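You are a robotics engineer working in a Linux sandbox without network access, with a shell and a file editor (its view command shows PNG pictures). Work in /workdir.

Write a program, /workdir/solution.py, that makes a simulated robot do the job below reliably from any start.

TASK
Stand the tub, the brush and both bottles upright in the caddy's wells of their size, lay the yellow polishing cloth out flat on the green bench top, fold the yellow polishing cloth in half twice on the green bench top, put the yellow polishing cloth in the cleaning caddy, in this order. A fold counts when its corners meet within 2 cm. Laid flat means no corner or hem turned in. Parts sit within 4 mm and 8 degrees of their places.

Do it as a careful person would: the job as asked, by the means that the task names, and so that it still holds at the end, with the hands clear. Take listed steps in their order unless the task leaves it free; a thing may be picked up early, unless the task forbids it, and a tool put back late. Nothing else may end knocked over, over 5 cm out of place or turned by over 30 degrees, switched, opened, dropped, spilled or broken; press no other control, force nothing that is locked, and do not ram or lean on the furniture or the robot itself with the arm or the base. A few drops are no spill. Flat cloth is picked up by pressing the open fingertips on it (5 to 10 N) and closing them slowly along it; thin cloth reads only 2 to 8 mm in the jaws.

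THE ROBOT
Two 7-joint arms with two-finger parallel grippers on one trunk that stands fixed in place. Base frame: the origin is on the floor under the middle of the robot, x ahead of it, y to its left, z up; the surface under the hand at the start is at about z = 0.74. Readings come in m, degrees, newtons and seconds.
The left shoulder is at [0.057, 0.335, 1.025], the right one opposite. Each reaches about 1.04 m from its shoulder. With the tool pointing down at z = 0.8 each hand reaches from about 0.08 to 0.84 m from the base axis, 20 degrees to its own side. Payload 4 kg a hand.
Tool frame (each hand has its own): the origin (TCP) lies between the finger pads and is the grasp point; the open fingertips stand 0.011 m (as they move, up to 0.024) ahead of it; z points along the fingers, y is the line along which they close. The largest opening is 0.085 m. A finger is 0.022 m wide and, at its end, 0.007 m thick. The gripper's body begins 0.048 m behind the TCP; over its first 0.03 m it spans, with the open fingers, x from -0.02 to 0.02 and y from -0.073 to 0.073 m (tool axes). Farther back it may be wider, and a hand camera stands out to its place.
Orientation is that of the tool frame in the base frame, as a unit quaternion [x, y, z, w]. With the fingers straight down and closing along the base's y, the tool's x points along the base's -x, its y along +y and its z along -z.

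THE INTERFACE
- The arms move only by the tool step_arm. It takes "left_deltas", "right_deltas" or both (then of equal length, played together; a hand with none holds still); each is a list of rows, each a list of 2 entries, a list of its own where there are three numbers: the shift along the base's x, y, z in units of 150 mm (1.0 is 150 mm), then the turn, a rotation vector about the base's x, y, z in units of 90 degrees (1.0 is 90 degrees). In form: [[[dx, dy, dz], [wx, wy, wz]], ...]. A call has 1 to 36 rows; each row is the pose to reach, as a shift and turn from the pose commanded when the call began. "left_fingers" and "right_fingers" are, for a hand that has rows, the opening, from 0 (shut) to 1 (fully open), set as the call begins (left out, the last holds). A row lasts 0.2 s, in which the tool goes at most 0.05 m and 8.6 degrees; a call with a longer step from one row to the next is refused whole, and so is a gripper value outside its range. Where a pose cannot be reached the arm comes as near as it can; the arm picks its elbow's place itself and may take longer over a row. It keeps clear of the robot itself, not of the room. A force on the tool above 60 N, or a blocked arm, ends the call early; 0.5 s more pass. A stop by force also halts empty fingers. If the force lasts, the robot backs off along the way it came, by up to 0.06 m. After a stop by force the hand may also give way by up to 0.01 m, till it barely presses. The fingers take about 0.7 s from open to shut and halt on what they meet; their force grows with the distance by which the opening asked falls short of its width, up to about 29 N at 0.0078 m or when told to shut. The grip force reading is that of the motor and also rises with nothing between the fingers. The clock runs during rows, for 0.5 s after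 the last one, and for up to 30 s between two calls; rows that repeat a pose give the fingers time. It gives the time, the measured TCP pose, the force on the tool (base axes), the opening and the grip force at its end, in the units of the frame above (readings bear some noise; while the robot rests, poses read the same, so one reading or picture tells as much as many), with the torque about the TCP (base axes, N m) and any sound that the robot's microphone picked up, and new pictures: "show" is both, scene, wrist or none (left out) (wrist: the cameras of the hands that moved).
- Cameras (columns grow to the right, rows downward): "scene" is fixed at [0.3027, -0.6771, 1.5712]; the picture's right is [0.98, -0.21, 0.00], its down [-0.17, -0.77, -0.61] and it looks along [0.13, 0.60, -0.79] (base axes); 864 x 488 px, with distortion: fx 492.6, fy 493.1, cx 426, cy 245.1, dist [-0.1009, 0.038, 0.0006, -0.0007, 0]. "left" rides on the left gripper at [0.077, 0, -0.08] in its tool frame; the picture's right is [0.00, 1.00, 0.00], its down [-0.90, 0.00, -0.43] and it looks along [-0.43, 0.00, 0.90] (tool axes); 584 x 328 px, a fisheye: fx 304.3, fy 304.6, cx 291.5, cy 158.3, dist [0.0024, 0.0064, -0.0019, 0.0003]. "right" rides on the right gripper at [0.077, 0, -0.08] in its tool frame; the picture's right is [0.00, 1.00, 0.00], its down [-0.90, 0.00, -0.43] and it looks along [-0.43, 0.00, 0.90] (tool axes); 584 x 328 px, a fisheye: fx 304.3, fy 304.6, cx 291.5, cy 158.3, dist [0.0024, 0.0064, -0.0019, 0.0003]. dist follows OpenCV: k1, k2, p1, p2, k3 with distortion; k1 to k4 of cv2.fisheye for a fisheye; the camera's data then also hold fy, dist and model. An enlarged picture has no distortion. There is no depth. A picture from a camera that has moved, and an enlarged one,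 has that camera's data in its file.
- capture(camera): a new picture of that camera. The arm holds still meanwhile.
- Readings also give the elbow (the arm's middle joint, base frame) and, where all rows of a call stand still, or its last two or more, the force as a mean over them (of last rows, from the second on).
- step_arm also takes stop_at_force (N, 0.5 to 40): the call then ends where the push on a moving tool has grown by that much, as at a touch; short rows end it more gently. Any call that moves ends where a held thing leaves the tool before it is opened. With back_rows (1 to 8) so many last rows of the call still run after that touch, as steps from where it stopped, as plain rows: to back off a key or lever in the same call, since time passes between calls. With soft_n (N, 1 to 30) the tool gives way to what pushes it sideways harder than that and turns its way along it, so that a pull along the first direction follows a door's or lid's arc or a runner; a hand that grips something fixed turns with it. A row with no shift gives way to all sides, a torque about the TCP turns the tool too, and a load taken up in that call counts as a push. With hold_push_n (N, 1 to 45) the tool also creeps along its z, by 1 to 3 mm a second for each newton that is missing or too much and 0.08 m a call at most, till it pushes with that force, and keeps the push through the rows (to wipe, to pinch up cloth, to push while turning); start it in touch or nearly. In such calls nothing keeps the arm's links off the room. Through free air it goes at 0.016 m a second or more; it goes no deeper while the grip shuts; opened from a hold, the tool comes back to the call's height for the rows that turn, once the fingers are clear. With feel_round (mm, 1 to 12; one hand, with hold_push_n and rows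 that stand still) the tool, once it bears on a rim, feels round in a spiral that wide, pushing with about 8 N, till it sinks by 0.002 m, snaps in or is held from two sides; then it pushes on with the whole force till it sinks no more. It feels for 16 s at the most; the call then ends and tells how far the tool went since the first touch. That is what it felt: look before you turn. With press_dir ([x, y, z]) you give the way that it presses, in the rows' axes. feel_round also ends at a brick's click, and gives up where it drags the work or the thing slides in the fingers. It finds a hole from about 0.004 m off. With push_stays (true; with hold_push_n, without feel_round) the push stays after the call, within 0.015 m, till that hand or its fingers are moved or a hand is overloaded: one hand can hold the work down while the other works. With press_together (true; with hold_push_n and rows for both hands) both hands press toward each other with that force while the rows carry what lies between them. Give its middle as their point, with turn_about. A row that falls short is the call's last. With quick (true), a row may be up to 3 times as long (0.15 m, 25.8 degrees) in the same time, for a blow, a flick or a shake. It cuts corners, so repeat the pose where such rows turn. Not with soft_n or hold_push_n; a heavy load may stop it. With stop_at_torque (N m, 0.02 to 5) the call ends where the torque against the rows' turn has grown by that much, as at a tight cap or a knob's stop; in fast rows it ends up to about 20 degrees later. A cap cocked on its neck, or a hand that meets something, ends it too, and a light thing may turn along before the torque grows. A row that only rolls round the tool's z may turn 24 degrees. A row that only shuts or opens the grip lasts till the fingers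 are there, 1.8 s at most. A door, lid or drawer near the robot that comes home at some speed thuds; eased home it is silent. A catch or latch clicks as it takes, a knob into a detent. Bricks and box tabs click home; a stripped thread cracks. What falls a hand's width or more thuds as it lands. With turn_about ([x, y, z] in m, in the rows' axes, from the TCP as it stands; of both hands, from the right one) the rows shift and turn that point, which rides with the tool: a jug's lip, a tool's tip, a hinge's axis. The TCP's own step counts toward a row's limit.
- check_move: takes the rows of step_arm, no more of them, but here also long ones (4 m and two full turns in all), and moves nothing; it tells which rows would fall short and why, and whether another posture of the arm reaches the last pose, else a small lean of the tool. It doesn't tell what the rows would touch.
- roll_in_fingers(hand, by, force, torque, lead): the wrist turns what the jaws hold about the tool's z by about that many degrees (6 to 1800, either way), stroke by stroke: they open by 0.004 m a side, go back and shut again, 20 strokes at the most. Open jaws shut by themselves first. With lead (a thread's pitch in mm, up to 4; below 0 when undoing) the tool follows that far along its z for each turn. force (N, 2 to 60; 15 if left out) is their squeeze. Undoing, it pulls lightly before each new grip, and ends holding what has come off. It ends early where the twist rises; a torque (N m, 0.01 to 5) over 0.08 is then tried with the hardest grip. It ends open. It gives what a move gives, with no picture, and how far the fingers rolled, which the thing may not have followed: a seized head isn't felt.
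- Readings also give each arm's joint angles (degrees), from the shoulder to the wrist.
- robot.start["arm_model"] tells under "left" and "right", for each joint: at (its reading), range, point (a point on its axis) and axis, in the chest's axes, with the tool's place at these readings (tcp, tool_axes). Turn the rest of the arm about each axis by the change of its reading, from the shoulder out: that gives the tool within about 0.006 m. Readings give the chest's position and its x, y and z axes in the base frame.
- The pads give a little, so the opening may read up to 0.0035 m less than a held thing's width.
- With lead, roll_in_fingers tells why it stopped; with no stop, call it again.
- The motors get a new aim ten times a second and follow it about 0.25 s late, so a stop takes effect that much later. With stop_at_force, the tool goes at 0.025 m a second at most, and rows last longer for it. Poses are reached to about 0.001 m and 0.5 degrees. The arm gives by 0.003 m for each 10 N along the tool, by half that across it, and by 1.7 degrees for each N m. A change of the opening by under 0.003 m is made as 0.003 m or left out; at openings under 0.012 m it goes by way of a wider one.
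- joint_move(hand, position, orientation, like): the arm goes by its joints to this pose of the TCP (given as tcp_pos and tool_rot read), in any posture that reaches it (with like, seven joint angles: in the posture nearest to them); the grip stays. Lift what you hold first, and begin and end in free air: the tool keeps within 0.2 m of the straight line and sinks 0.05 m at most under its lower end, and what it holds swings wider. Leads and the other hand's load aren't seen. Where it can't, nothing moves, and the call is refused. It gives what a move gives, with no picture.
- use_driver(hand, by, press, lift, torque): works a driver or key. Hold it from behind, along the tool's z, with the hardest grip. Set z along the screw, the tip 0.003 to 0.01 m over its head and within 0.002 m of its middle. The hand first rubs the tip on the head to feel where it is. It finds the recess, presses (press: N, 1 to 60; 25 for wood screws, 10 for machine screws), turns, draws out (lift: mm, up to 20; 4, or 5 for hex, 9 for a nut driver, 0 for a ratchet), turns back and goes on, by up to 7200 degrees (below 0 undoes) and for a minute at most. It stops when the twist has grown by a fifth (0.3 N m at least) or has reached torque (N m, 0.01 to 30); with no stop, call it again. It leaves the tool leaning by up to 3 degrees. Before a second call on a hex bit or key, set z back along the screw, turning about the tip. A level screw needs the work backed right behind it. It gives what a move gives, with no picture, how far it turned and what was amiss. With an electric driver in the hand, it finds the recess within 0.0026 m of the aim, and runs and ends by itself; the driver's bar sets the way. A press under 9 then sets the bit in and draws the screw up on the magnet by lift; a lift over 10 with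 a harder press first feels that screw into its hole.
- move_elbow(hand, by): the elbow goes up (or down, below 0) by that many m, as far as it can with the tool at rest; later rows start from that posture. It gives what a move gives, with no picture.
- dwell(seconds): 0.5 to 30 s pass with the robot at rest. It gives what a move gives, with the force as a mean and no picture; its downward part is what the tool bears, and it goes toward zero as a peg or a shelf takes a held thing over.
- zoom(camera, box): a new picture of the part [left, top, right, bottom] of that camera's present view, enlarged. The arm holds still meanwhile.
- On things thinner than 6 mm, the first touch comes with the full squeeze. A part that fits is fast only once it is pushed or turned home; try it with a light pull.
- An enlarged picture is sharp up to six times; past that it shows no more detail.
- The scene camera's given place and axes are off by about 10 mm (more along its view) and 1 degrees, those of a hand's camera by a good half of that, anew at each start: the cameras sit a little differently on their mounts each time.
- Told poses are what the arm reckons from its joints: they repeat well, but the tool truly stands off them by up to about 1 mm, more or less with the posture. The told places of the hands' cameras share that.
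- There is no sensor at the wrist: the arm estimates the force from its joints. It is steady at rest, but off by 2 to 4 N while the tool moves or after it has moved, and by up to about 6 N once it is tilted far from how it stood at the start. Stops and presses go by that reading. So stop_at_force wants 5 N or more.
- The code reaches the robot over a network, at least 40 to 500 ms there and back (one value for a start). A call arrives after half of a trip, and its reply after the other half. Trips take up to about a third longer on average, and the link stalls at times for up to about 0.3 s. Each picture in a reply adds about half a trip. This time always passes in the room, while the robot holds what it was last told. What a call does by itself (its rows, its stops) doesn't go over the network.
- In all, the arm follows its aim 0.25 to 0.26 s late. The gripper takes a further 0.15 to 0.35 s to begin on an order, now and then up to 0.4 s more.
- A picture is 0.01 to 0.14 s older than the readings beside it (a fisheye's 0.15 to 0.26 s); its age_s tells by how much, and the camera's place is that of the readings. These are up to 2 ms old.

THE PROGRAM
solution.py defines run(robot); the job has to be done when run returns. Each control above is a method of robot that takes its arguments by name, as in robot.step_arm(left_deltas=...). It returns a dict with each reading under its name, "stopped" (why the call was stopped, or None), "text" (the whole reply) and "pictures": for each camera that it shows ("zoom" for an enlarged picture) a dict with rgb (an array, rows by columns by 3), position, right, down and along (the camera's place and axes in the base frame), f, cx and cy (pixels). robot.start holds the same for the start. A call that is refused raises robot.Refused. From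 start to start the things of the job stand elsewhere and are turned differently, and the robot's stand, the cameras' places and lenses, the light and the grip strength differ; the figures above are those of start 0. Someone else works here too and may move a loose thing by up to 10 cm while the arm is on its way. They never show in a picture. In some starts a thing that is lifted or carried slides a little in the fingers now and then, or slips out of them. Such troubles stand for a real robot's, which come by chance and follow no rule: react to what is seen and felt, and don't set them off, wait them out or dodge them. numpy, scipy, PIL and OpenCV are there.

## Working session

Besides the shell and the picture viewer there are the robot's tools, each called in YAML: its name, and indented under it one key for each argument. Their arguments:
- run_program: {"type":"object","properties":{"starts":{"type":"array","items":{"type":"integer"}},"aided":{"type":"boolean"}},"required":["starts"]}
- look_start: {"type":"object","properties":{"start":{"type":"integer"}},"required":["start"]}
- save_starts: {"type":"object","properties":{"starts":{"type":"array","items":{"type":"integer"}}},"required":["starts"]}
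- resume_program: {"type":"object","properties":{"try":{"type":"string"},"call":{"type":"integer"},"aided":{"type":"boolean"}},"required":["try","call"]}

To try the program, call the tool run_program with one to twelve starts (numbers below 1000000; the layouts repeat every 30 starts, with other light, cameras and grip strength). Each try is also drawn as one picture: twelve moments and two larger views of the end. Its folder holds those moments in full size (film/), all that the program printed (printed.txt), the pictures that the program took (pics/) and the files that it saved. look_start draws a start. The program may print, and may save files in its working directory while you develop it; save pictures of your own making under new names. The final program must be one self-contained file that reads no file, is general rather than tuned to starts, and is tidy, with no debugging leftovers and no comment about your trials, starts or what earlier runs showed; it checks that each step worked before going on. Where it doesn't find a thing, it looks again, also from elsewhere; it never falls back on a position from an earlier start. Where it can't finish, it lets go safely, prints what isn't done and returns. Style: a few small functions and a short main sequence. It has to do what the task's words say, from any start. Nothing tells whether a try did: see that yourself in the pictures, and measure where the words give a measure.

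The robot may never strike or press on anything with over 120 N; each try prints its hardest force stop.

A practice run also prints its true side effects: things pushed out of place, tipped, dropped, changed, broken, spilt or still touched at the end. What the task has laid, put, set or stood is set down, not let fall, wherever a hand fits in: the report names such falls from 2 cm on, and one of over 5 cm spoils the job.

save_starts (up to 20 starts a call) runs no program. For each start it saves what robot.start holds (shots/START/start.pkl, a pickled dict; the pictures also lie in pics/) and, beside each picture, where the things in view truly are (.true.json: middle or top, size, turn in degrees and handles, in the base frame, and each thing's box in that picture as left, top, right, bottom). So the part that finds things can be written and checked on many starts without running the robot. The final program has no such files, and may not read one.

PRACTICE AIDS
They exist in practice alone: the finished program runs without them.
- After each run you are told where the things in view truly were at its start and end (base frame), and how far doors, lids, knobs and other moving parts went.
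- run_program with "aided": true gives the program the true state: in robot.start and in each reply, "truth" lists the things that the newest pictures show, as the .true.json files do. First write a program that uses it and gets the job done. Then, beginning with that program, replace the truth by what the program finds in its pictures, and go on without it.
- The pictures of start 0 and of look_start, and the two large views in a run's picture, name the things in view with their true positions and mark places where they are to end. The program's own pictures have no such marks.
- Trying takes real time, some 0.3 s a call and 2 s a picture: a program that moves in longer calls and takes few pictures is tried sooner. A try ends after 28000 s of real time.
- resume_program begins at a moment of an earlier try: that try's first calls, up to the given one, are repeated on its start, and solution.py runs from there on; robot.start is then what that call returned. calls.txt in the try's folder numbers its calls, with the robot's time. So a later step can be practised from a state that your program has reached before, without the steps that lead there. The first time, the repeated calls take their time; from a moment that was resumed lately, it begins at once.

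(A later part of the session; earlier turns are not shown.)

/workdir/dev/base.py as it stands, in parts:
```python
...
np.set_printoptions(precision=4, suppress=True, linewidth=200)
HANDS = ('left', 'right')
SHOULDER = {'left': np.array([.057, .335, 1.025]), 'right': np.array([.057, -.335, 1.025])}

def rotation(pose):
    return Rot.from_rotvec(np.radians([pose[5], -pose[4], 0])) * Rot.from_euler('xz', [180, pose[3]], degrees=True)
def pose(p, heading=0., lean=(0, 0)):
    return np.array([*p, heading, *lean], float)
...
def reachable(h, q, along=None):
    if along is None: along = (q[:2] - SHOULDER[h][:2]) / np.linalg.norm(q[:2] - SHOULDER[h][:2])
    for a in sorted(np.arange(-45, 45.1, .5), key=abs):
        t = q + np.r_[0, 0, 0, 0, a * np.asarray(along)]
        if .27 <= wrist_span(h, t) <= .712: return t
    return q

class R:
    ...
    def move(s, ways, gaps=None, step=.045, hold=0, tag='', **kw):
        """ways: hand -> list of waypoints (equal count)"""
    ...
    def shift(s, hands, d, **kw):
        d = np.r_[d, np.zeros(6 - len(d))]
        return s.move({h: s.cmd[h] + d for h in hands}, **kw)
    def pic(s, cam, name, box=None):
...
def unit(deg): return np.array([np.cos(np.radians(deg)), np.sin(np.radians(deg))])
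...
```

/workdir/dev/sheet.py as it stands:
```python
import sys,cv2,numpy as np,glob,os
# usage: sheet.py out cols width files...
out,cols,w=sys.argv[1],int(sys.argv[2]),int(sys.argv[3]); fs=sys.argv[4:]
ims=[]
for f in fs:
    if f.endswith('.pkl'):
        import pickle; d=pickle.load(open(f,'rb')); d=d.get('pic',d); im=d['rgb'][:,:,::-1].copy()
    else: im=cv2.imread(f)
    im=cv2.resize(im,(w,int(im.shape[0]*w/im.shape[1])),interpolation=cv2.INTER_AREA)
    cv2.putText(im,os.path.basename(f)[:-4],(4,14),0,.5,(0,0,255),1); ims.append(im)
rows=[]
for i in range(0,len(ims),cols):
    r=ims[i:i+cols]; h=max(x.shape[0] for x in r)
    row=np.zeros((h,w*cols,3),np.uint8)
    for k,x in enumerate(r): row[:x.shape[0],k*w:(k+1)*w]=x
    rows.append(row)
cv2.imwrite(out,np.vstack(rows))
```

run_program:
  starts: [3,5,6,7,8,9]
  aided: true

```text
start 3: the program ran to its end; ended at 41 s after 16 calls; force stops 0; side effects: none; picture: runs/006_start3/film.png
truly, at the start (base frame, m): cleaning caddy middle [0.553, 0.17, 0.754], turned -91.0 degrees; green swab tub middle [0.357, 0.254, 0.78], turned -90.0 degrees; blue screen spray middle [0.357, 0.124, 0.792], turned -90.0 degrees; red keyboard brush middle [0.357, 0.186, 0.78], turned -90.0 degrees; orange dropper bottle middle [0.358, 0.066, 0.779], turned -90.0 degrees; yellow polishing cloth middle [0.495, -0.237, 0.759], its own corners [[0.562, -0.26, 0.741], [0.572, -0.166, 0.741], [0.405, -0.254, 0.741], [0.491, -0.363, 0.741]], 25% lying open; green bench top top [0.63, -0.255, 0.74], turned -90.0 degrees; cleaning caddy top [0.554, 0.204, 0.744], turned -91.0 degrees; bottle tray middle [0.357, 0.166, 0.744], turned -90.0 degrees
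truly, at the end (base frame, m): cleaning caddy middle [0.553, 0.17, 0.754], turned -91.0 degrees; green swab tub middle [0.357, 0.254, 0.78], turned -90.0 degrees; blue screen spray middle [0.357, 0.124, 0.792], turned -90.0 degrees; red keyboard brush middle [0.357, 0.186, 0.78], turned -90.0 degrees; orange dropper bottle middle [0.358, 0.066, 0.779], turned -90.0 degrees; yellow polishing cloth middle [0.473, -0.182, 0.741], its own corners [[0.624, -0.02, 0.741], [0.33, -0.033, 0.746], [0.318, -0.337, 0.741], [0.628, -0.334, 0.742]], 98% lying open; green bench top top [0.63, -0.255, 0.74], turned -90.0 degrees; cleaning caddy top [0.554, 0.204, 0.744], turned -91.0 degrees; bottle tray middle [0.357, 0.166, 0.744], turned -90.0 degrees
 tool changed by as much as was asked; the commanded pose now lies on the row's line, as far along as the tool got"]
[  58.9s t=28.9] stretch stop=stopped in row 6 (left hand): the force on the tool changed by as much as was asked; the commanded pose now lies on the row's line, as far along as the tool got 
      l: [0.5339, -0.0669, 1.0944] cmd [ 0.5339 -0.0669  1.0944 -0.1156 15.0605 -0.0152] F[0.0, -3.6, 3.2] gap 0.0019 gf 26.6 q [43, 36, -6, 49, 14, 85, -47] 
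      r: [0.5352, -0.3266, 1.0975] cmd [ 0.5352 -0.3266  1.0975 -0.231  14.5913  0.0855] F[0.9, 2.4, 0.8] gap 0.0008 gf 27.3 q [-10, 12, -13, 85, 4, 68, -4]
pic e ([[0.563, -0.015, 0.807], [0.544, -0.048, 1.062], [0.526, -0.334, 1.059], [0.545, -0.319, 0.773]], {'centre': [0.55, -0.179, 0.937], 'top_z': 1.084, 'lies_open': 0.14})
[  79.4s t=34.8] lay stop=None 
      l: [0.3361, -0.0688, 0.7757] cmd [ 0.335  -0.0699  0.775   0.      0.      0.    ] F[0.5, 0.4, 1.6] gap 0.0019 gf 26.6 q [49, 44, -10, 98, 11, 39, -64] 
      r: [0.3346, -0.3246, 0.7758] cmd [ 0.335  -0.3236  0.775   0.      0.      0.    ] F[0.6, -1.3, 1.1] gap 0.0008 gf 27.0 q [-2, 29, -4, 138, 12, 12, -13]
pic f ([[0.624, -0.02, 0.741], [0.338, -0.047, 0.746], [0.318, -0.333, 0.742], [0.628, -0.334, 0.742]], {'centre': [0.473, -0.182, 0.742], 'top_z': 0.759, 'lies_open': 0.97})
[  85.4s t=36.4] open stop=None 
      l: [0.3361, -0.0688, 0.7754] cmd [ 0.335  -0.0699  0.775   0.      0.      0.    ] F[0.1, 0.2, 1.3] gap 0.04 gf 0.2 q [49, 44, -10, 98, 11, 40, -64] 
      r: [0.335, -0.3245, 0.776] cmd [ 0.335  -0.3236  0.775   0.      0.      0.    ] F[0.7, -1.5, 1.1] gap 0.0396 gf 0.0 q [-2, 29, -4, 138, 12, 12, -13]
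[  87.7s t=38.0] up stop=None 
      l: [0.3356, -0.0687, 0.9264] cmd [ 0.335  -0.0699  0.925   0.      0.      0.    ] F[0.9, 0.8, 0.1] gap 0.04 gf 0.1 q [47, 31, -12, 89, 7, 61, -61] 
      r: [0.3342, -0.324, 0.9257] cmd [ 0.335  -0.3236  0.925   0.      0.      0.    ] F[-0.1, 0.9, 0.7] gap 0.0396 gf 0.1 q [-10, 6, -13, 126, 2, 48, -3]
[  90.3s t=41.2]  stop=None 
      l: [0.4213, 0.2999, 1.0199] cmd [0.42 0.3  1.02 0.   0.   0.  ] F[1.0, -1.3, 0.3] gap 0.04 gf 0.1 q [4, 10, -1, 101, 0, 70, -5] 
      r: [0.4201, -0.198, 1.1658] cmd [ 0.42  -0.197  1.165  0.    25.5    0.   ] F[-0.8, 0.0, 1.9] gap 0.0396 gf 0.1 q [-1, -7, -26, 96, 8, 68, -27]
pic g ([[0.624, -0.02, 0.741], [0.33, -0.033, 0.746], [0.318, -0.337, 0.741], [0.628, -0.334, 0.742]], {'centre': [0.473, -0.182, 0.741], 'top_z': 0.758, 'lies_open': 0.98})

start 5: the program ran to its end; ended at 47 s after 16 calls; force stops 0; side effects: none; picture: runs/006_start5/film.png
truly, at the start (base frame, m): cleaning caddy middle [0.555, 0.17, 0.754], turned -90.0 degrees; green swab tub middle [0.361, 0.256, 0.78], turned -90.0 degrees; blue screen spray middle [0.361, 0.126, 0.792], turned -90.0 degrees; red keyboard brush middle [0.361, 0.188, 0.78], turned -90.0 degrees; orange dropper bottle middle [0.36, 0.068, 0.779], turned -90.0 degrees; yellow polishing cloth middle [0.495, -0.237, 0.759], its own corners [[0.562, -0.26, 0.741], [0.572, -0.166, 0.741], [0.405, -0.254, 0.741], [0.491, -0.363, 0.741]], 25% lying open; green bench top top [0.63, -0.255, 0.74], turned -90.0 degrees; cleaning caddy top [0.555, 0.204, 0.744], turned -90.0 degrees; bottle tray middle [0.361, 0.168, 0.744], turned -90.0 degrees
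truly, at the end (base frame, m): cleaning caddy middle [0.555, 0.17, 0.754], turned -90.0 degrees; green swab tub middle [0.361, 0.256, 0.78], turned -90.0 degrees; blue screen spray middle [0.361, 0.126, 0.792], turned -90.0 degrees; red keyboard brush middle [0.361, 0.188, 0.78], turned -90.0 degrees; orange dropper bottle middle [0.36, 0.068, 0.779], turned -90.0 degrees; yellow polishing cloth middle [0.471, -0.074, 0.753], its own corners [[0.564, -0.069, 0.743], [0.358, -0.041, 0.758], [0.551, -0.018, 0.741], [0.453, -0.11, 0.741]], 30% lying open; green bench top top [0.63, -0.255, 0.74], turned -90.0 degrees; cleaning caddy top [0.555, 0.204, 0.744], turned -90.0 degrees; bottle tray middle [0.361, 0.168, 0.744], turned -90.0 degrees
 ] F[-1.0, -0.8, -1.0] gap 0.0004 gf 0.0 q [6, 11, 5, 87, -1, 67, -91]
pic d ([[0.54, -0.11, 0.819], [0.547, -0.089, 1.063], [0.555, -0.067, 0.808], [0.472, -0.186, 0.741]], {'centre': [0.528, -0.106, 0.892], 'top_z': 1.084, 'lies_open': 0.14})
[  87.7s t=33.9] stretch stop=None 
      l: [0.5336, -0.0451, 1.0923] cmd [  0.5332  -0.0448   1.0923 -89.755   14.78     1.0063] F[1.2, -2.0, -3.4] gap 0.0029 gf 42.2 q [34, 35, -21, 53, 24, 85, 38] 
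      r: [0.5343, -0.3476, 1.0964] cmd [  0.535  -0.347   1.1   -90.     15.      0.   ] F[-0.6, 0.6, -1.3] gap 0.0004 gf 0.1 q [2, 11, 7, 87, -3, 67, -85]
pic e ([[0.54, -0.064, 0.816], [0.548, -0.054, 1.063], [0.557, -0.026, 0.807], [0.479, -0.17, 0.741]], {'centre': [0.53, -0.075, 0.891], 'top_z': 1.083, 'lies_open': 0.16})
[ 116.0s t=39.9] lay stop=None 
      l: [0.3357, -0.048, 0.7757] cmd [  0.335   -0.0478   0.775  -90.       0.       0.    ] F[1.3, -1.9, -0.7] gap 0.0029 gf 42.9 q [39, 44, -23, 101, 26, 39, 14] 
      r: [0.3338, -0.3442, 0.7721] cmd [  0.335  -0.344   0.775 -90.      0.      0.   ] F[1.2, -0.7, -1.4] gap 0.0004 gf 0.2 q [-2, 30, 3, 139, -8, 11, -78]
pic f ([[0.562, -0.068, 0.744], [0.342, -0.057, 0.746], [0.551, -0.018, 0.742], [0.453, -0.11, 0.741]], {'centre': [0.469, -0.074, 0.753], 'top_z': 0.788, 'lies_open': 0.29})
[ 124.1s t=41.6] open stop=None 
      l: [0.3357, -0.048, 0.7753] cmd [  0.335   -0.0478   0.775  -90.       0.       0.    ] F[1.1, -1.5, -0.5] gap 0.04 gf 0.1 q [39, 45, -23, 101, 26, 39, 14] 
      r: [0.3343, -0.3443, 0.7721] cmd [  0.335  -0.344   0.775 -90.      0.      0.   ] F[1.4, -0.6, -1.2] gap 0.0405 gf 0.1 q [-2, 30, 3, 139, -8, 11, -78]
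[ 126.7s t=43.3] up stop=None 
      l: [0.3354, -0.048, 0.9252] cmd [  0.335   -0.0478   0.925  -90.       0.       0.    ] F[-0.1, -1.0, -2.6] gap 0.04 gf 0.0 q [34, 31, -30, 92, 18, 61, 21] 
      r: [0.3333, -0.3446, 0.9215] cmd [  0.335  -0.344   0.925 -90.      0.      0.   ] F[-0.2, -0.2, -1.8] gap 0.0405 gf 0.1 q [2, 5, 6, 127, -1, 47, -85]
[ 129.8s t=46.9]  stop=None 
      l: [0.4206, 0.3, 1.0204] cmd [0.42 0.3  1.02 0.   0.   0.  ] F[0.3, -1.3, -0.9] gap 0.04 gf 0.2 q [1, 9, -5, 101, 1, 70, -6] 
      r: [0.4193, -0.1976, 1.1613] cmd [ 0.42  -0.197  1.165  0.    25.5    0.   ] F[-1.0, -0.5, -2.6] gap 0.0405 gf 0.1 q [20, -7, -9, 97, 12, 68, -31]
pic g ([[0.564, -0.069, 0.743], [0.358, -0.041, 0.758], [0.551, -0.018, 0.741], [0.453, -0.11, 0.741]], {'centre': [0.471, -0.074, 0.753], 'top_z': 0.787, 'lies_open': 0.3})

start 6: the program ran to its end; ended at 51 s after 16 calls; force stops 0; side effects: none; picture: runs/006_start6/film.png
truly, at the start (base frame, m): cleaning caddy middle [0.549, 0.18, 0.754], turned -90.0 degrees; green swab tub middle [0.351, 0.28, 0.78], turned -88.0 degrees; blue screen spray middle [0.355, 0.15, 0.792], turned -88.0 degrees; red keyboard brush middle [0.353, 0.212, 0.78], turned -88.0 degrees; orange dropper bottle middle [0.357, 0.092, 0.779], turned -88.0 degrees; yellow polishing cloth middle [0.495, -0.237, 0.759], its own corners [[0.562, -0.26, 0.741], [0.572, -0.166, 0.741], [0.405, -0.254, 0.741], [0.491, -0.363, 0.741]], 25% lying open; green bench top top [0.63, -0.255, 0.74], turned -90.0 degrees; cleaning caddy top [0.549, 0.214, 0.744], turned -90.0 degrees; bottle tray middle [0.354, 0.192, 0.744], turned -88.0 degrees
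truly, at the end (base frame, m): cleaning caddy middle [0.549, 0.18, 0.754], turned -90.0 degrees; green swab tub middle [0.351, 0.28, 0.78], turned -88.0 degrees; blue screen spray middle [0.355, 0.15, 0.792], turned -88.0 degrees; red keyboard brush middle [0.353, 0.212, 0.78], turned -88.0 degrees; orange dropper bottle middle [0.357, 0.092, 0.779], turned -88.0 degrees; yellow polishing cloth middle [0.465, -0.039, 0.751], its own corners [[0.554, -0.053, 0.746], [0.326, -0.049, 0.741], [0.549, -0.113, 0.751], [0.441, 0.003, 0.741]], 29% lying open; green bench top top [0.63, -0.255, 0.74], turned -90.0 degrees; cleaning caddy top [0.549, 0.214, 0.744], turned -90.0 degrees; bottle tray middle [0.354, 0.192, 0.744], turned -88.0 degrees
1    0.    15.     0.   ] F[0.3, 1.0, 1.8] gap 0.0003 gf 0.1 q [-8, 12, -13, 86, 4, 68, -6]
pic d ([[0.521, -0.073, 0.816], [0.535, -0.086, 1.056], [0.576, -0.123, 0.811], [0.416, -0.103, 0.742]], {'centre': [0.516, -0.079, 0.89], 'top_z': 1.085, 'lies_open': 0.17})
[  77.6s t=36.0] stretch stop=None 
      l: [0.5338, -0.0451, 1.0939] cmd [   0.535   -0.047    1.1   -180.      15.       0.   ] F[-0.5, 0.4, -1.4] gap 0.0026 gf 19.8 q [27, 38, -38, 53, 35, 87, 123] 
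      r: [0.5346, -0.3481, 1.0969] cmd [ 0.535 -0.347  1.1    0.    15.     0.   ] F[0.9, 0.7, 3.4] gap 0.0003 gf 0.1 q [-12, 12, -12, 86, 2, 68, 0]
pic e ([[0.517, -0.031, 0.817], [0.535, -0.051, 1.056], [0.594, -0.071, 0.811], [0.425, -0.09, 0.742]], {'centre': [0.516, -0.045, 0.89], 'top_z': 1.085, 'lies_open': 0.16})
[ 101.4s t=41.9] lay stop=None 
      l: [0.3347, -0.0483, 0.7697] cmd [   0.335   -0.05     0.775 -180.       0.       0.   ] F[-1.9, 1.2, -0.8] gap 0.0026 gf 19.4 q [32, 49, -36, 101, 40, 44, 92] 
      r: [0.334, -0.3445, 0.7716] cmd [ 0.335 -0.344  0.775  0.     0.     0.   ] F[3.0, 0.7, 0.7] gap 0.0003 gf 0.0 q [-7, 30, -4, 138, 12, 12, -8]
pic f ([[0.556, -0.05, 0.746], [0.326, -0.06, 0.741], [0.555, -0.111, 0.751], [0.44, -0.001, 0.741]], {'centre': [0.467, -0.043, 0.751], 'top_z': 0.789, 'lies_open': 0.28})
[ 110.6s t=43.6] open stop=None 
      l: [0.3337, -0.0476, 0.7683] cmd [   0.335   -0.05     0.775 -180.       0.       0.   ] F[-0.7, 0.5, -1.2] gap 0.0403 gf 0.1 q [32, 49, -36, 101, 40, 44, 92] 
      r: [0.3345, -0.3443, 0.7717] cmd [ 0.335 -0.344  0.775  0.     0.     0.   ] F[3.1, 0.8, 0.6] gap 0.0403 gf 0.0 q [-7, 30, -4, 138, 12, 12, -8]
[ 114.6s t=45.1] up stop=None 
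      l: [0.3341, -0.0479, 0.9185] cmd [   0.335   -0.05     0.925 -180.       0.       0.   ] F[-0.7, 0.1, -0.9] gap 0.0403 gf 0.0 q [26, 36, -46, 92, 29, 64, 101] 
      r: [0.3339, -0.3452, 0.9218] cmd [ 0.335 -0.344  0.925  0.     0.     0.   ] F[0.4, 1.3, 2.3] gap 0.0403 gf 0.1 q [-15, 6, -13, 126, 2, 47, 1]
[ 120.9s t=50.9]  stop=None 
      l: [0.419, 0.3023, 1.0138] cmd [0.42 0.3  1.02 0.   0.   0.  ] F[-1.5, 0.7, -1.4] gap 0.0403 gf 0.0 q [0, 10, -5, 102, 1, 68, -5] 
      r: [0.4191, -0.1976, 1.1613] cmd [ 0.42  -0.197  1.165  0.    25.5    0.   ] F[1.2, 2.4, 1.5] gap 0.0403 gf 0.0 q [-4, -8, -29, 97, 8, 67, -27]
pic g ([[0.554, -0.053, 0.746], [0.326, -0.049, 0.741], [0.549, -0.113, 0.751], [0.441, 0.003, 0.741]], {'centre': [0.465, -0.039, 0.751], 'top_z': 0.789, 'lies_open': 0.29})

start 7: the program ran to its end; ended at 49 s after 16 calls; force stops 0; side effects: none; picture: runs/006_start7/film.png
truly, at the start (base frame, m): cleaning caddy middle [0.44, 0.168, 0.754], turned -88.0 degrees; green swab tub middle [0.268, 0.258, 0.78], turned -90.0 degrees; blue screen spray middle [0.268, 0.128, 0.792], turned -90.0 degrees; red keyboard brush middle [0.268, 0.19, 0.78], turned -90.0 degrees; orange dropper bottle middle [0.268, 0.07, 0.779], turned -90.0 degrees; yellow polishing cloth middle [0.395, -0.237, 0.759], its own corners [[0.462, -0.26, 0.741], [0.472, -0.166, 0.741], [0.305, -0.254, 0.741], [0.391, -0.363, 0.741]], 25% lying open; green bench top top [0.53, -0.255, 0.74], turned -90.0 degrees; cleaning caddy top [0.439, 0.202, 0.744], turned -88.0 degrees; bottle tray middle [0.268, 0.17, 0.744], turned -90.0 degrees
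truly, at the end (base frame, m): cleaning caddy middle [0.44, 0.168, 0.754], turned -88.0 degrees; green swab tub middle [0.268, 0.258, 0.78], turned -90.0 degrees; blue screen spray middle [0.268, 0.128, 0.792], turned -90.0 degrees; red keyboard brush middle [0.268, 0.19, 0.78], turned -90.0 degrees; orange dropper bottle middle [0.268, 0.07, 0.779], turned -90.0 degrees; yellow polishing cloth middle [0.471, -0.072, 0.753], its own corners [[0.513, -0.071, 0.755], [0.358, -0.042, 0.755], [0.566, -0.025, 0.751], [0.452, -0.077, 0.741]], 29% lying open; green bench top top [0.53, -0.255, 0.74], turned -90.0 degrees; cleaning caddy top [0.439, 0.202, 0.744], turned -88.0 degrees; bottle tray middle [0.268, 0.17, 0.744], turned -90.0 degrees
53  -0.312  1.1   90.    15.     0.   ] F[-1.2, 1.3, 0.3] gap 0.0 gf 26.5 q [-7, 11, -12, 87, 4, 68, 84]
pic d ([[0.541, -0.101, 0.817], [0.541, -0.091, 1.063], [0.555, -0.062, 0.806], [0.448, -0.151, 0.741]], {'centre': [0.523, -0.104, 0.893], 'top_z': 1.084, 'lies_open': 0.15})
[  74.8s t=33.3] stretch stop=None 
      l: [0.5293, -0.0446, 1.0932] cmd [  0.53   -0.047   1.1   -90.     15.      0.   ] F[-0.9, -1.3, -0.6] gap 0.0031 gf 32.8 q [33, 35, -25, 54, 26, 85, 37] 
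      r: [0.5284, -0.3486, 1.0976] cmd [ 0.53  -0.347  1.1   90.    15.     0.   ] F[0.7, 1.4, -1.6] gap 0.0 gf 26.4 q [-11, 11, -10, 87, 2, 68, 90]
pic e ([[0.541, -0.057, 0.816], [0.542, -0.057, 1.063], [0.551, -0.025, 0.804], [0.455, -0.142, 0.741]], {'centre': [0.524, -0.073, 0.892], 'top_z': 1.084, 'lies_open': 0.16})
[ 110.8s t=39.4] lay stop=None 
      l: [0.3313, -0.0485, 0.7727] cmd [  0.33   -0.05    0.775 -90.      0.      0.   ] F[4.2, -0.1, 7.7] gap 0.0031 gf 32.3 q [38, 46, -26, 101, 30, 40, 10] 
      r: [0.3277, -0.3453, 0.7728] cmd [ 0.33  -0.344  0.775 90.     0.     0.   ] F[-0.9, 1.3, -1.1] gap 0.0 gf 25.9 q [-6, 30, -4, 140, 13, 11, 80]
pic f ([[0.512, -0.07, 0.756], [0.342, -0.058, 0.745], [0.566, -0.025, 0.752], [0.452, -0.077, 0.741]], {'centre': [0.468, -0.072, 0.753], 'top_z': 0.788, 'lies_open': 0.29})
[ 124.7s t=42.8] open stop=None 
      l: [0.3304, -0.0488, 0.7741] cmd [  0.33   -0.05    0.775 -90.      0.      0.   ] F[1.3, -0.1, -0.2] gap 0.0403 gf 0.0 q [38, 46, -26, 101, 29, 41, 10] 
      r: [0.3282, -0.3453, 0.7728] cmd [ 0.33  -0.344  0.775 90.     0.     0.   ] F[0.6, 1.8, -1.0] gap 0.0401 gf 0.0 q [-7, 30, -5, 139, 13, 11, 80]
[ 128.8s t=44.5] up stop=None 
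      l: [0.3294, -0.0474, 0.919] cmd [  0.33   -0.05    0.925 -90.      0.      0.   ] F[0.7, 0.5, -0.6] gap 0.0403 gf 0.0 q [33, 33, -34, 93, 20, 61, 18] 
      r: [0.3277, -0.3448, 0.9224] cmd [ 0.33  -0.344  0.925 90.     0.     0.   ] F[-0.5, 2.7, 1.2] gap 0.0401 gf 0.0 q [-18, 6, -16, 127, 2, 48, 90]
[ 133.5s t=48.3]  stop=None 
      l: [0.4196, 0.3025, 1.0141] cmd [0.42 0.3  1.02 0.   0.   0.  ] F[1.8, -1.2, -0.7] gap 0.0403 gf 0.0 q [-3, 10, -8, 102, 1, 69, -6] 
      r: [0.4137, -0.1981, 1.1622] cmd [ 0.415 -0.197  1.165  0.    25.5    0.   ] F[-0.9, 0.4, -0.3] gap 0.0401 gf 0.1 q [-15, -9, -37, 96, 4, 67, -23]
pic g ([[0.513, -0.071, 0.755], [0.358, -0.042, 0.755], [0.566, -0.025, 0.751], [0.452, -0.077, 0.741]], {'centre': [0.471, -0.072, 0.753], 'top_z': 0.788, 'lies_open': 0.29})

start 8: the program ran to its end; ended at 47 s after 16 calls; force stops 0; side effects: none; picture: runs/006_start8/film.png
truly, at the start (base frame, m): cleaning caddy middle [0.6, 0.162, 0.754], turned -90.0 degrees; green swab tub middle [0.403, 0.246, 0.78], turned -90.0 degrees; blue screen spray middle [0.404, 0.116, 0.792], turned -90.0 degrees; red keyboard brush middle [0.404, 0.178, 0.78], turned -90.0 degrees; orange dropper bottle middle [0.405, 0.058, 0.779], turned -90.0 degrees; yellow polishing cloth middle [0.545, -0.237, 0.759], its own corners [[0.612, -0.26, 0.741], [0.622, -0.166, 0.741], [0.455, -0.254, 0.741], [0.541, -0.363, 0.741]], 25% lying open; green bench top top [0.68, -0.255, 0.74], turned -90.0 degrees; cleaning caddy top [0.6, 0.196, 0.744], turned -90.0 degrees; bottle tray middle [0.404, 0.158, 0.744], turned -90.0 degrees
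truly, at the end (base frame, m): cleaning caddy middle [0.6, 0.162, 0.754], turned -90.0 degrees; green swab tub middle [0.403, 0.246, 0.78], turned -90.0 degrees; blue screen spray middle [0.404, 0.116, 0.792], turned -90.0 degrees; red keyboard brush middle [0.404, 0.178, 0.78], turned -90.0 degrees; orange dropper bottle middle [0.405, 0.058, 0.779], turned -90.0 degrees; yellow polishing cloth middle [0.559, -0.34, 0.749], its own corners [[0.597, -0.292, 0.741], [0.638, -0.31, 0.741], [0.563, -0.327, 0.743], [0.371, -0.336, 0.758]], 48% lying open; green bench top top [0.68, -0.255, 0.74], turned -90.0 degrees; cleaning caddy top [0.6, 0.196, 0.744], turned -90.0 degrees; bottle tray middle [0.404, 0.158, 0.744], turned -90.0 degrees
 
      r: [0.5848, -0.3126, 1.098] cmd [ 0.585 -0.312  1.1    0.    15.     0.   ] F[0.1, 1.2, 0.2] gap 0.0024 gf 5.8 q [-7, 19, -13, 76, 6, 71, -7]
pic d ([[0.592, -0.231, 0.809], [0.661, -0.293, 0.741], [0.716, -0.246, 0.836], [0.593, -0.317, 1.067]], {'centre': [0.605, -0.302, 0.878], 'top_z': 1.088, 'lies_open': 0.13})
[  71.1s t=33.7] stretch stop=None 
      l: [0.5841, -0.0469, 1.0965] cmd [ 0.585  -0.047   1.1     0.     16.1772 -0.9297] F[-1.5, 1.3, -1.2] gap 0.0 gf 27.4 q [38, 39, -6, 44, 14, 85, -42] 
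      r: [0.5851, -0.3482, 1.0973] cmd [ 0.585 -0.347  1.1    0.    15.     0.   ] F[-0.6, 2.1, 1.1] gap 0.0024 gf 5.5 q [-11, 19, -12, 76, 5, 71, -2]
pic e ([[0.577, -0.285, 0.802], [0.659, -0.301, 0.741], [0.596, -0.285, 0.822], [0.593, -0.352, 1.066]], {'centre': [0.6, -0.329, 0.877], 'top_z': 1.088, 'lies_open': 0.12})
[  92.8s t=39.6] lay stop=None 
      l: [0.3846, -0.0498, 0.772] cmd [ 0.385 -0.05   0.775  0.     0.     0.   ] F[0.5, 3.1, 0.0] gap 0.0 gf 27.5 q [42, 46, -12, 95, 13, 41, -60] 
      r: [0.3843, -0.3446, 0.7725] cmd [ 0.385 -0.344  0.775  0.     0.     0.   ] F[1.5, 0.5, 0.3] gap 0.0024 gf 5.4 q [-8, 33, -7, 129, 12, 19, -9]
pic f ([[0.597, -0.292, 0.741], [0.638, -0.311, 0.741], [0.563, -0.327, 0.743], [0.385, -0.35, 0.744]], {'centre': [0.559, -0.34, 0.75], 'top_z': 0.778, 'lies_open': 0.46})
[ 100.4s t=41.5] open stop=None 
      l: [0.3842, -0.0496, 0.7719] cmd [ 0.385 -0.05   0.775  0.     0.     0.   ] F[0.2, 2.3, 1.1] gap 0.04 gf 0.1 q [42, 46, -12, 95, 13, 41, -60] 
      r: [0.3852, -0.3447, 0.7729] cmd [ 0.385 -0.344  0.775  0.     0.     0.   ] F[1.3, 0.6, 0.2] gap 0.0404 gf 0.0 q [-8, 33, -7, 129, 12, 19, -9]
[ 104.7s t=43.7] up stop=None 
      l: [0.3841, -0.0501, 0.9207] cmd [ 0.385 -0.05   0.925  0.     0.     0.   ] F[-0.8, 1.5, 1.6] gap 0.04 gf 0.0 q [41, 33, -14, 86, 9, 62, -57] 
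      r: [0.3846, -0.3441, 0.923] cmd [ 0.385 -0.344  0.925  0.     0.     0.   ] F[-0.4, 0.4, 1.5] gap 0.0404 gf 0.0 q [-14, 13, -13, 118, 4, 50, -2]
[ 108.6s t=46.9]  stop=None 
      l: [0.4197, 0.2992, 1.0158] cmd [0.42 0.3  1.02 0.   0.   0.  ] F[-0.1, 0.8, 1.9] gap 0.04 gf 0.0 q [0, 10, -6, 102, 1, 69, -6] 
      r: [0.4702, -0.1979, 1.1628] cmd [ 0.47  -0.197  1.165  0.    25.5    0.   ] F[1.0, 0.3, 0.6] gap 0.0404 gf 0.0 q [1, 0, -24, 90, 11, 67, -28]
pic g ([[0.597, -0.292, 0.741], [0.638, -0.31, 0.741], [0.563, -0.327, 0.743], [0.371, -0.336, 0.758]], {'centre': [0.559, -0.34, 0.749], 'top_z': 0.777, 'lies_open': 0.48})

start 9: the program ran to its end; ended at 48 s after 16 calls; force stops 0; side effects: none; picture: runs/006_start9/film.png
truly, at the start (base frame, m): cleaning caddy middle [0.502, 0.157, 0.754], turned -88.0 degrees; green swab tub middle [0.311, 0.287, 0.78], turned -88.0 degrees; blue screen spray middle [0.315, 0.157, 0.792], turned -88.0 degrees; red keyboard brush middle [0.313, 0.219, 0.78], turned -88.0 degrees; orange dropper bottle middle [0.317, 0.099, 0.779], turned -88.0 degrees; yellow polishing cloth middle [0.445, -0.237, 0.759], its own corners [[0.512, -0.26, 0.741], [0.522, -0.166, 0.741], [0.355, -0.254, 0.741], [0.441, -0.363, 0.741]], 25% lying open; green bench top top [0.58, -0.255, 0.74], turned -90.0 degrees; cleaning caddy top [0.501, 0.191, 0.744], turned -88.0 degrees; bottle tray middle [0.314, 0.199, 0.744], turned -88.0 degrees
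truly, at the end (base frame, m): cleaning caddy middle [0.502, 0.157, 0.754], turned -88.0 degrees; green swab tub middle [0.311, 0.287, 0.78], turned -88.0 degrees; blue screen spray middle [0.315, 0.157, 0.792], turned -88.0 degrees; red keyboard brush middle [0.313, 0.219, 0.78], turned -88.0 degrees; orange dropper bottle middle [0.317, 0.099, 0.779], turned -88.0 degrees; yellow polishing cloth middle [0.485, -0.332, 0.752], its own corners [[0.579, -0.26, 0.752], [0.49, -0.298, 0.741], [0.589, -0.285, 0.744], [0.34, -0.347, 0.757]], 31% lying open; green bench top top [0.58, -0.255, 0.74], turned -90.0 degrees; cleaning caddy top [0.501, 0.191, 0.744], turned -88.0 degrees; bottle tray middle [0.314, 0.199, 0.744], turned -88.0 degrees
43 -0.4721] F[1.1, 0.9, -2.3] gap 0.003 gf 5.9 q [-8, 11, -14, 87, 5, 67, 82]
pic d ([[0.665, -0.364, 0.827], [0.53, -0.29, 0.743], [0.578, -0.406, 0.839], [0.541, -0.314, 1.063]], {'centre': [0.535, -0.341, 0.873], 'top_z': 1.078, 'lies_open': 0.17})
[  75.9s t=35.5] stretch stop=None 
      l: [0.5262, -0.0485, 1.0931] cmd [  0.5262  -0.0484   1.0929 -89.2639  15.2063  -0.1463] F[1.3, -1.4, -2.5] gap 0.0 gf 0.0 q [32, 35, -27, 55, 27, 84, 35] 
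      r: [0.5279, -0.3486, 1.0935] cmd [ 0.5272 -0.3489  1.0931 88.202  14.5443 -0.4721] F[0.2, -0.1, -1.7] gap 0.003 gf 5.5 q [-12, 11, -12, 87, 3, 67, 88]
pic e ([[0.605, -0.352, 0.806], [0.531, -0.29, 0.743], [0.581, -0.361, 0.809], [0.541, -0.348, 1.063]], {'centre': [0.528, -0.35, 0.87], 'top_z': 1.079, 'lies_open': 0.17})
[  98.6s t=41.4] lay stop=None 
      l: [0.3301, -0.0511, 0.7748] cmd [  0.33    -0.0514   0.775  -90.       0.       0.    ] F[1.7, 0.7, -0.3] gap 0.0 gf 0.0 q [38, 45, -26, 101, 29, 40, 10] 
      r: [0.33, -0.3462, 0.7751] cmd [ 0.33   -0.3459  0.775  90.      0.      0.    ] F[0.2, 1.8, -0.9] gap 0.0022 gf 5.1 q [-8, 29, -6, 139, 14, 12, 80]
pic f ([[0.579, -0.26, 0.752], [0.49, -0.298, 0.741], [0.589, -0.286, 0.745], [0.337, -0.346, 0.744]], {'centre': [0.484, -0.332, 0.752], 'top_z': 0.782, 'lies_open': 0.31})
[ 105.6s t=43.0] open stop=None 
      l: [0.3302, -0.0514, 0.7749] cmd [  0.33    -0.0514   0.775  -90.       0.       0.    ] F[1.5, 0.3, -0.4] gap 0.04 gf 0.0 q [38, 45, -26, 101, 29, 40, 10] 
      r: [0.3303, -0.3461, 0.7753] cmd [ 0.33   -0.3459  0.775  90.      0.      0.    ] F[0.3, 1.7, -1.1] gap 0.0403 gf 0.0 q [-8, 29, -6, 139, 14, 12, 80]
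[ 109.7s t=44.5] up stop=None 
      l: [0.3306, -0.0513, 0.9249] cmd [  0.33    -0.0514   0.925  -90.       0.       0.    ] F[-0.6, -0.3, 1.2] gap 0.04 gf 0.1 q [33, 32, -34, 92, 20, 62, 18] 
      r: [0.3297, -0.3456, 0.9248] cmd [ 0.33   -0.3459  0.925  90.      0.      0.    ] F[-0.6, 1.0, -1.4] gap 0.0403 gf 0.1 q [-16, 5, -13, 127, 2, 48, 92]
[ 113.5s t=48.1]  stop=None 
      l: [0.4205, 0.3008, 1.0199] cmd [0.42 0.3  1.02 0.   0.   0.  ] F[0.1, -0.8, -0.5] gap 0.04 gf 0.2 q [-3, 10, -8, 101, 1, 69, -6] 
      r: [0.4148, -0.1972, 1.1651] cmd [ 0.415 -0.197  1.165  0.    25.5    0.   ] F[0.2, -1.4, -1.1] gap 0.0403 gf 0.1 q [-12, -9, -35, 96, 6, 67, -25]
pic g ([[0.579, -0.26, 0.752], [0.49, -0.298, 0.741], [0.589, -0.285, 0.744], [0.34, -0.347, 0.757]], {'centre': [0.485, -0.332, 0.752], 'top_z': 0.782, 'lies_open': 0.31})
```

```bash
cd /workdir/runs/; for s in 3 5 6 7 8 9; do echo == $s; grep -A2 -E "\] (press|shut)" 006_start$s/printed.txt | grep -v "^--" | cut -c1-150; done; python3 ../dev/sheet.py /workdir/pics/v.png 3 600 006_start3/{a,e,g}.pkl 006_start{5,8,9}/g.pkl
```

```text
== 3
[  24.8s t=21.5] press stop=None 
      l: [0.5571, -0.1729, 0.7662] cmd [  0.5571  -0.1729   0.7662 -67.9841  -0.0353  -0.6673] F[-1.8, 0.4, 5.2] gap 0.0304 gf 0.8 q [40, 74, -20, 32,
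      r: [0.4127, -0.2388, 0.7654] cmd [  0.4127  -0.2388   0.7654 -27.0717   0.0537   0.2229] F[0.7, -0.5, 4.1] gap 0.03 gf 0.3 q [9, 36, -8, 122, 11
[  30.9s t=22.9] shut stop=None 
      l: [0.5565, -0.1738, 0.7681] cmd [  0.5565  -0.1738   0.7681 -67.9841   0.3448  -0.9236] F[-1.9, 1.1, 8.0] gap 0.0053 gf 26.5 q [40, 73, -20, 33
      r: [0.4125, -0.2388, 0.7658] cmd [  0.4125  -0.2388   0.7658 -26.9603   0.2497   0.058 ] F[1.0, 0.5, 5.3] gap 0.0032 gf 1.6 q [9, 36, -7, 122, 1
== 5
[  28.3s t=21.8] press stop=None 
      l: [0.5578, -0.173, 0.7656] cmd [  0.5578  -0.173    0.7656 -68.079    0.3438  -0.9234] F[-0.5, 1.0, 6.7] gap 0.0299 gf 1.3 q [40, 73, -20, 33, 
      r: [0.4127, -0.2389, 0.7651] cmd [  0.4127  -0.2389   0.7651 -26.8221   0.0531   0.2229] F[-0.3, -0.9, 7.4] gap 0.0297 gf 0.0 q [10, 36, -6, 122
[  51.6s t=27.5] shut stop=None 
      l: [0.5576, -0.1746, 0.7695] cmd [  0.5576  -0.1746   0.7695 -68.079    0.5003  -1.3055] F[0.8, -1.3, 7.4] gap 0.0029 gf 43.2 q [40, 73, -20, 33
      r: [0.4135, -0.2386, 0.7655] cmd [  0.4135  -0.2386   0.7655 -26.9336   0.0847  -0.1381] F[-0.2, 0.3, 7.9] gap 0.0009 gf 1.4 q [10, 36, -6, 122,
== 6
[  24.6s t=22.8] press stop=None 
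      l: [0.5565, -0.1729, 0.7659] cmd [  0.5565  -0.1729   0.7659 -67.9841   0.3448  -0.9236] F[-0.9, 1.0, 5.9] gap 0.0307 gf 0.7 q [40, 73, -20, 33,
      r: [0.4132, -0.2385, 0.7652] cmd [  0.4132  -0.2385   0.7652 -26.8221  -0.0531  -0.2229] F[1.4, -0.7, 5.3] gap 0.0304 gf 0.1 q [9, 36, -7, 122, 
[  45.6s t=28.5] shut stop=None 
      l: [0.5571, -0.1741, 0.7668] cmd [  0.5571  -0.1741   0.7668 -67.9841   0.2829  -0.6054] F[-1.0, 1.0, 6.2] gap 0.0029 gf 19.7 q [41, 73, -20, 32
      r: [0.4133, -0.2381, 0.7657] cmd [  0.4133  -0.2381   0.7657 -27.0717   0.1651   0.196 ] F[-0.4, 2.5, 8.6] gap 0.0013 gf 1.1 q [9, 36, -7, 122, 
== 7
[  25.8s t=23.1] press stop=None 
      l: [0.4563, -0.1728, 0.7667] cmd [  0.4563  -0.1728   0.7667 -67.9841   0.0619  -0.3182] F[0.8, 0.2, 6.5] gap 0.0307 gf 1.1 q [43, 63, -22, 59, 
      r: [0.3128, -0.2386, 0.7663] cmd [  0.3128  -0.2386   0.7663 -26.9336   0.3342  -0.08  ] F[-0.6, 2.9, 7.6] gap 0.03 gf 0.6 q [19, 31, -1, 140, 6
[  32.5s t=24.9] shut stop=None 
      l: [0.4565, -0.1749, 0.7697] cmd [  0.4565  -0.1749   0.7697 -68.079    0.2514  -0.4463] F[0.5, -1.6, 7.2] gap 0.0031 gf 33.2 q [43, 62, -22, 58
      r: [0.314, -0.2378, 0.7664] cmd [  0.314   -0.2378   0.7664 -26.8221   0.2229  -0.0531] F[-0.6, 5.1, 7.7] gap 0.0 gf 26.1 q [18, 31, -2, 139, 6,
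== 8
[  23.9s t=22.0] press stop=None 
      l: [0.463, -0.2391, 0.7659] cmd [  0.463   -0.2391   0.7659 -26.9603   0.3345  -0.0802] F[-0.1, 3.8, 6.2] gap 0.0304 gf 0.9 q [51, 71, -14, 36, 
      r: [0.541, -0.3462, 0.7652] cmd [ 0.541  -0.3462  0.7652  0.      0.     -0.1146] F[1.0, -0.7, 4.7] gap 0.0304 gf 0.3 q [-8, 45, -10, 99, 11, 37
[  46.6s t=27.7] shut stop=None 
      l: [0.4635, -0.2387, 0.7661] cmd [  0.4635  -0.2387   0.7661 -26.9603   0.1382   0.0848] F[0.0, 4.1, 7.3] gap 0.0 gf 27.9 q [51, 71, -14, 36, 14
      r: [0.5409, -0.3454, 0.7657] cmd [ 0.5409 -0.3454  0.7657  0.      0.2292  0.    ] F[-0.6, -0.9, 7.0] gap 0.0027 gf 5.3 q [-8, 45, -10, 99, 11, 
== 9
[  26.4s t=23.5] press stop=None 
      l: [0.363, -0.2389, 0.7652] cmd [  0.363   -0.2389   0.7652 -26.9603  -0.0267  -0.1115] F[1.4, 0.0, 7.2] gap 0.03 gf 0.5 q [55, 63, -16, 57, 16,
      r: [0.4413, -0.346, 0.7651] cmd [ 0.4413 -0.346   0.7651  0.2292  0.1146  0.0002] F[-2.5, -1.6, 8.6] gap 0.0296 gf 0.5 q [-1, 37, 2, 119, -4, 24
[  49.9s t=29.1] shut stop=None 
      l: [0.3635, -0.2399, 0.7657] cmd [  0.3635  -0.2399   0.7657 -26.8221  -0.0531  -0.2229] F[1.8, -0.7, 7.0] gap 0.0015 gf 5.8 q [55, 63, -16, 57,
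      r: [0.4418, -0.3452, 0.7657] cmd [ 0.4418 -0.3452  0.7657  0.2292  0.2292  0.0005] F[-1.1, -0.2, 8.0] gap 0.003 gf 5.8 q [-1, 37, 2, 119, -4, 24
```

View /workdir/pics/v.png

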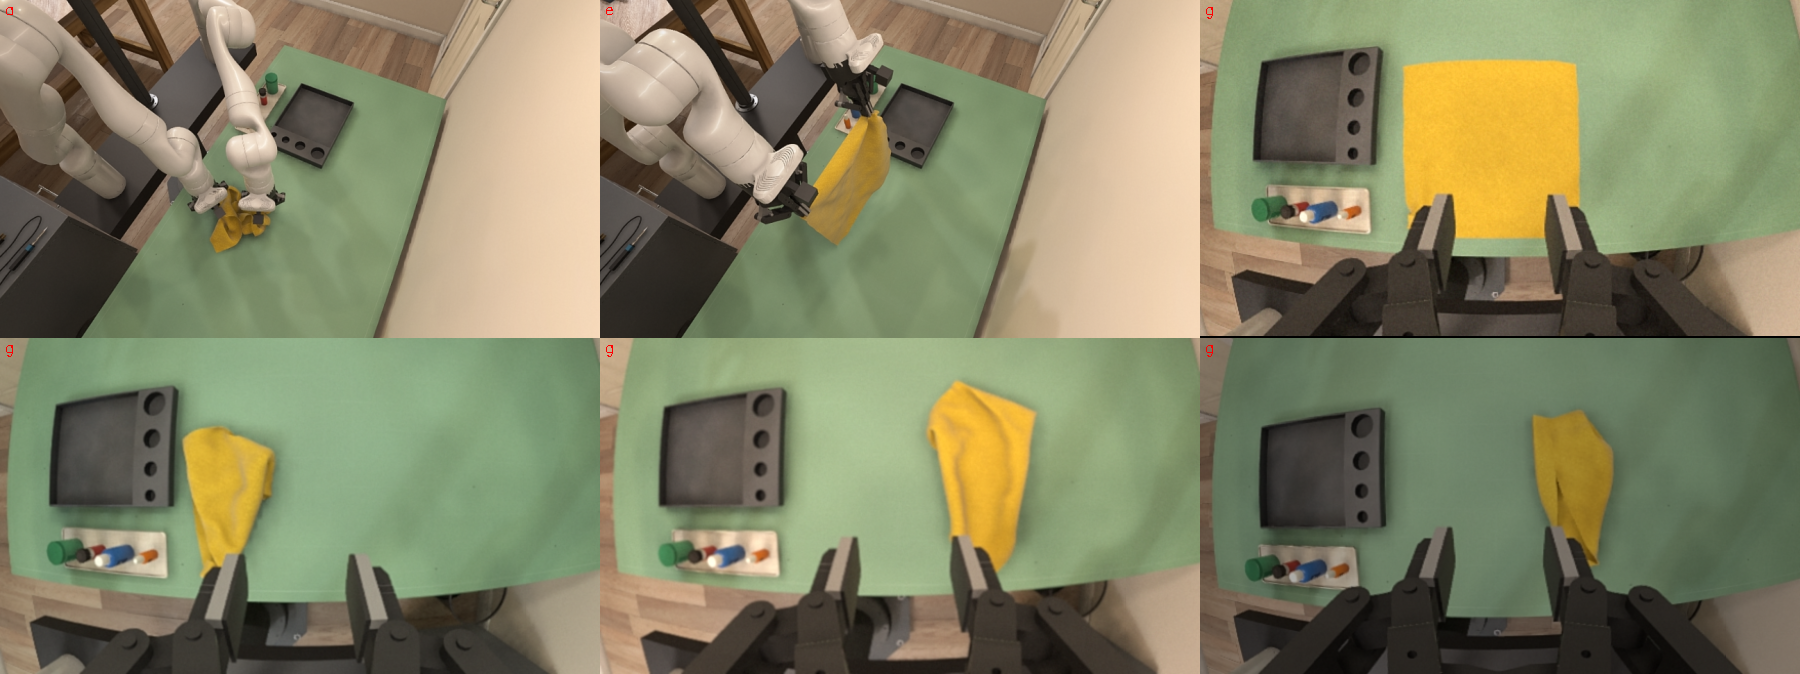

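```bash
cd /workdir; python3 - <<'EOF'
s=open('dev/base.py').read()
s=s.replace("HANDS = ('left', 'right')\n","HANDS = ('left', 'right')\n_log = open('log.txt', 'a')\ndef print(*a, flush=True, _p=print): _p(*a, file=_log, flush=True)\n",1)
open('dev/base.py','w').write(s)
EOF
cat runs/006_start3/calls.txt | tail -4
cat > dev/e5.py <<'EOF'
def run(robot):
    r = R(robot)
    r.pic('right', 'z')
    # (mode, gap, outer finger's inner face inside the hem by, push)
    trials = [('edge', .03, .000, 7), ('edge', .03, .005, 7), ('edge', .03, .010, 7), ('edge', .02, .006, 7), ('edge', .045, .006, 7), ('edge', .03, -.006, 7),
              ('bis', .03, .005, 7), ('bis', .03, .012, 7), ('bis', .02, .012, 7), ('edge', .014, .006, 7), ('edge', .03, .006, 4), ('edge', .03, .006, 11)]
    for k, (mode, gap, inset, push) in enumerate(trials):
        C = np.array(r.cloth['own_corners'])[:, :2]
        idx = {'left': 0, 'right': 3}; nb = {'left': (1, 3), 'right': (2, 0)}
        spots = {}; ax = {}
        for h in HANDS:
            c = C[idx[h]]; u, v = [(C[j] - c) / np.linalg.norm(C[j] - c) for j in nb[h]]
            if mode == 'edge': d = u; p = c + u * (inset + gap / 2) + v * .016
            else: d = (u + v) / np.linalg.norm(u + v); p = c + d * (inset + gap / 2)
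            hd = np.degrees(np.arctan2(d[1], d[0])) + 90; hd = (hd + 100) % 180 - 100 if h == 'left' else (hd + 80) % 180 - 80
            spots[h] = (p, hd); ax[h] = d
        print('TRIAL', k, mode, gap, inset, push)
        q = {h: reachable(h, pose([*xy, .769], hd), unit(hd)) for h, (xy, hd) in spots.items()}
        up = np.array([0, 0, 1, 0, 0, 0.])
        r.move({h: [q[h] + .05 * up, q[h]] for h in q}, {h: gap for h in q}, tag='over')
        r.shift(q, [0], hold=3, hold_push_n=push, tag='press')
        r.shift(q, [0], gaps={h: 0 for h in q}, hold_push_n=push, tag='shut')
        g0 = [r.last[h + '_finger_gap'] for h in HANDS]
        r.shift(q, [-.015, 0, .05], step=.02, tag='lift')
        r.pic('right', f't{k}')
        C2 = np.array(r.cloth['own_corners'])
        rel = [(np.dot(C2[idx[h], :2] - r.last[h + '_tcp_pos'][:2], -ax[h]).round(4), (C2[idx[h], 2] - r.last[h + '_tcp_pos'][2] + .024).round(4)) for h in HANDS]
        g1 = [r.last[h + '_finger_gap'] for h in HANDS]
        r.shift(q, [.028, 0, -.04], step=.02, tag='down')
        r.shift(q, [0], gaps={h: .04 for h in q}, tag='open')
        r.shift(q, [0, 0, .05], tag='up')
        r.pic('right', f'u{k}')
        C3 = np.array(r.cloth['own_corners'])
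        print('RESULT', k, mode, gap, inset, push, 'gaps', g0, g1, 'tip rel', np.array(rel).ravel(), 'moved', (C3[[0, 3], :2] - C[[0, 3]]).ravel(), C3[[0, 3], 2], r.cloth['lies_open'])
EOF
cat dev/base.py dev/e5.py > solution.py
```

```text
13 36.4 s step_arm
14 38.0 s step_arm
15 41.2 s step_arm
16 41.3 s capture
```

resume_program:
  try: "006_start3"
  call: 15
  aided: true

```text
start 3: the program ran to its end; ended at 204 s after 109 calls; force stops 0; side effects: none; picture: runs/007_start3/film.png
truly, at the start (base frame, m): cleaning caddy middle [0.553, 0.17, 0.754], turned -91.0 degrees; green swab tub middle [0.357, 0.254, 0.78], turned -90.0 degrees; blue screen spray middle [0.357, 0.124, 0.792], turned -90.0 degrees; red keyboard brush middle [0.357, 0.186, 0.78], turned -90.0 degrees; orange dropper bottle middle [0.358, 0.066, 0.779], turned -90.0 degrees; yellow polishing cloth middle [0.495, -0.237, 0.759], its own corners [[0.562, -0.26, 0.741], [0.572, -0.166, 0.741], [0.405, -0.254, 0.741], [0.491, -0.363, 0.741]], 25% lying open; green bench top top [0.63, -0.255, 0.74], turned -90.0 degrees; cleaning caddy top [0.554, 0.204, 0.744], turned -91.0 degrees; bottle tray middle [0.357, 0.166, 0.744], turned -90.0 degrees
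truly, at the end (base frame, m): cleaning caddy middle [0.553, 0.17, 0.754], turned -91.0 degrees; green swab tub middle [0.357, 0.254, 0.78], turned -90.0 degrees; blue screen spray middle [0.357, 0.124, 0.792], turned -90.0 degrees; red keyboard brush middle [0.357, 0.186, 0.78], turned -90.0 degrees; orange dropper bottle middle [0.358, 0.066, 0.779], turned -90.0 degrees; yellow polishing cloth middle [0.599, -0.195, 0.744], its own corners [[0.616, -0.044, 0.741], [0.453, -0.063, 0.746], [0.477, -0.373, 0.741], [0.733, -0.295, 0.741]], 79% lying open; green bench top top [0.63, -0.255, 0.74], turned -90.0 degrees; cleaning caddy top [0.554, 0.204, 0.744], turned -91.0 degrees; bottle tray middle [0.357, 0.166, 0.744], turned -90.0 degrees
```

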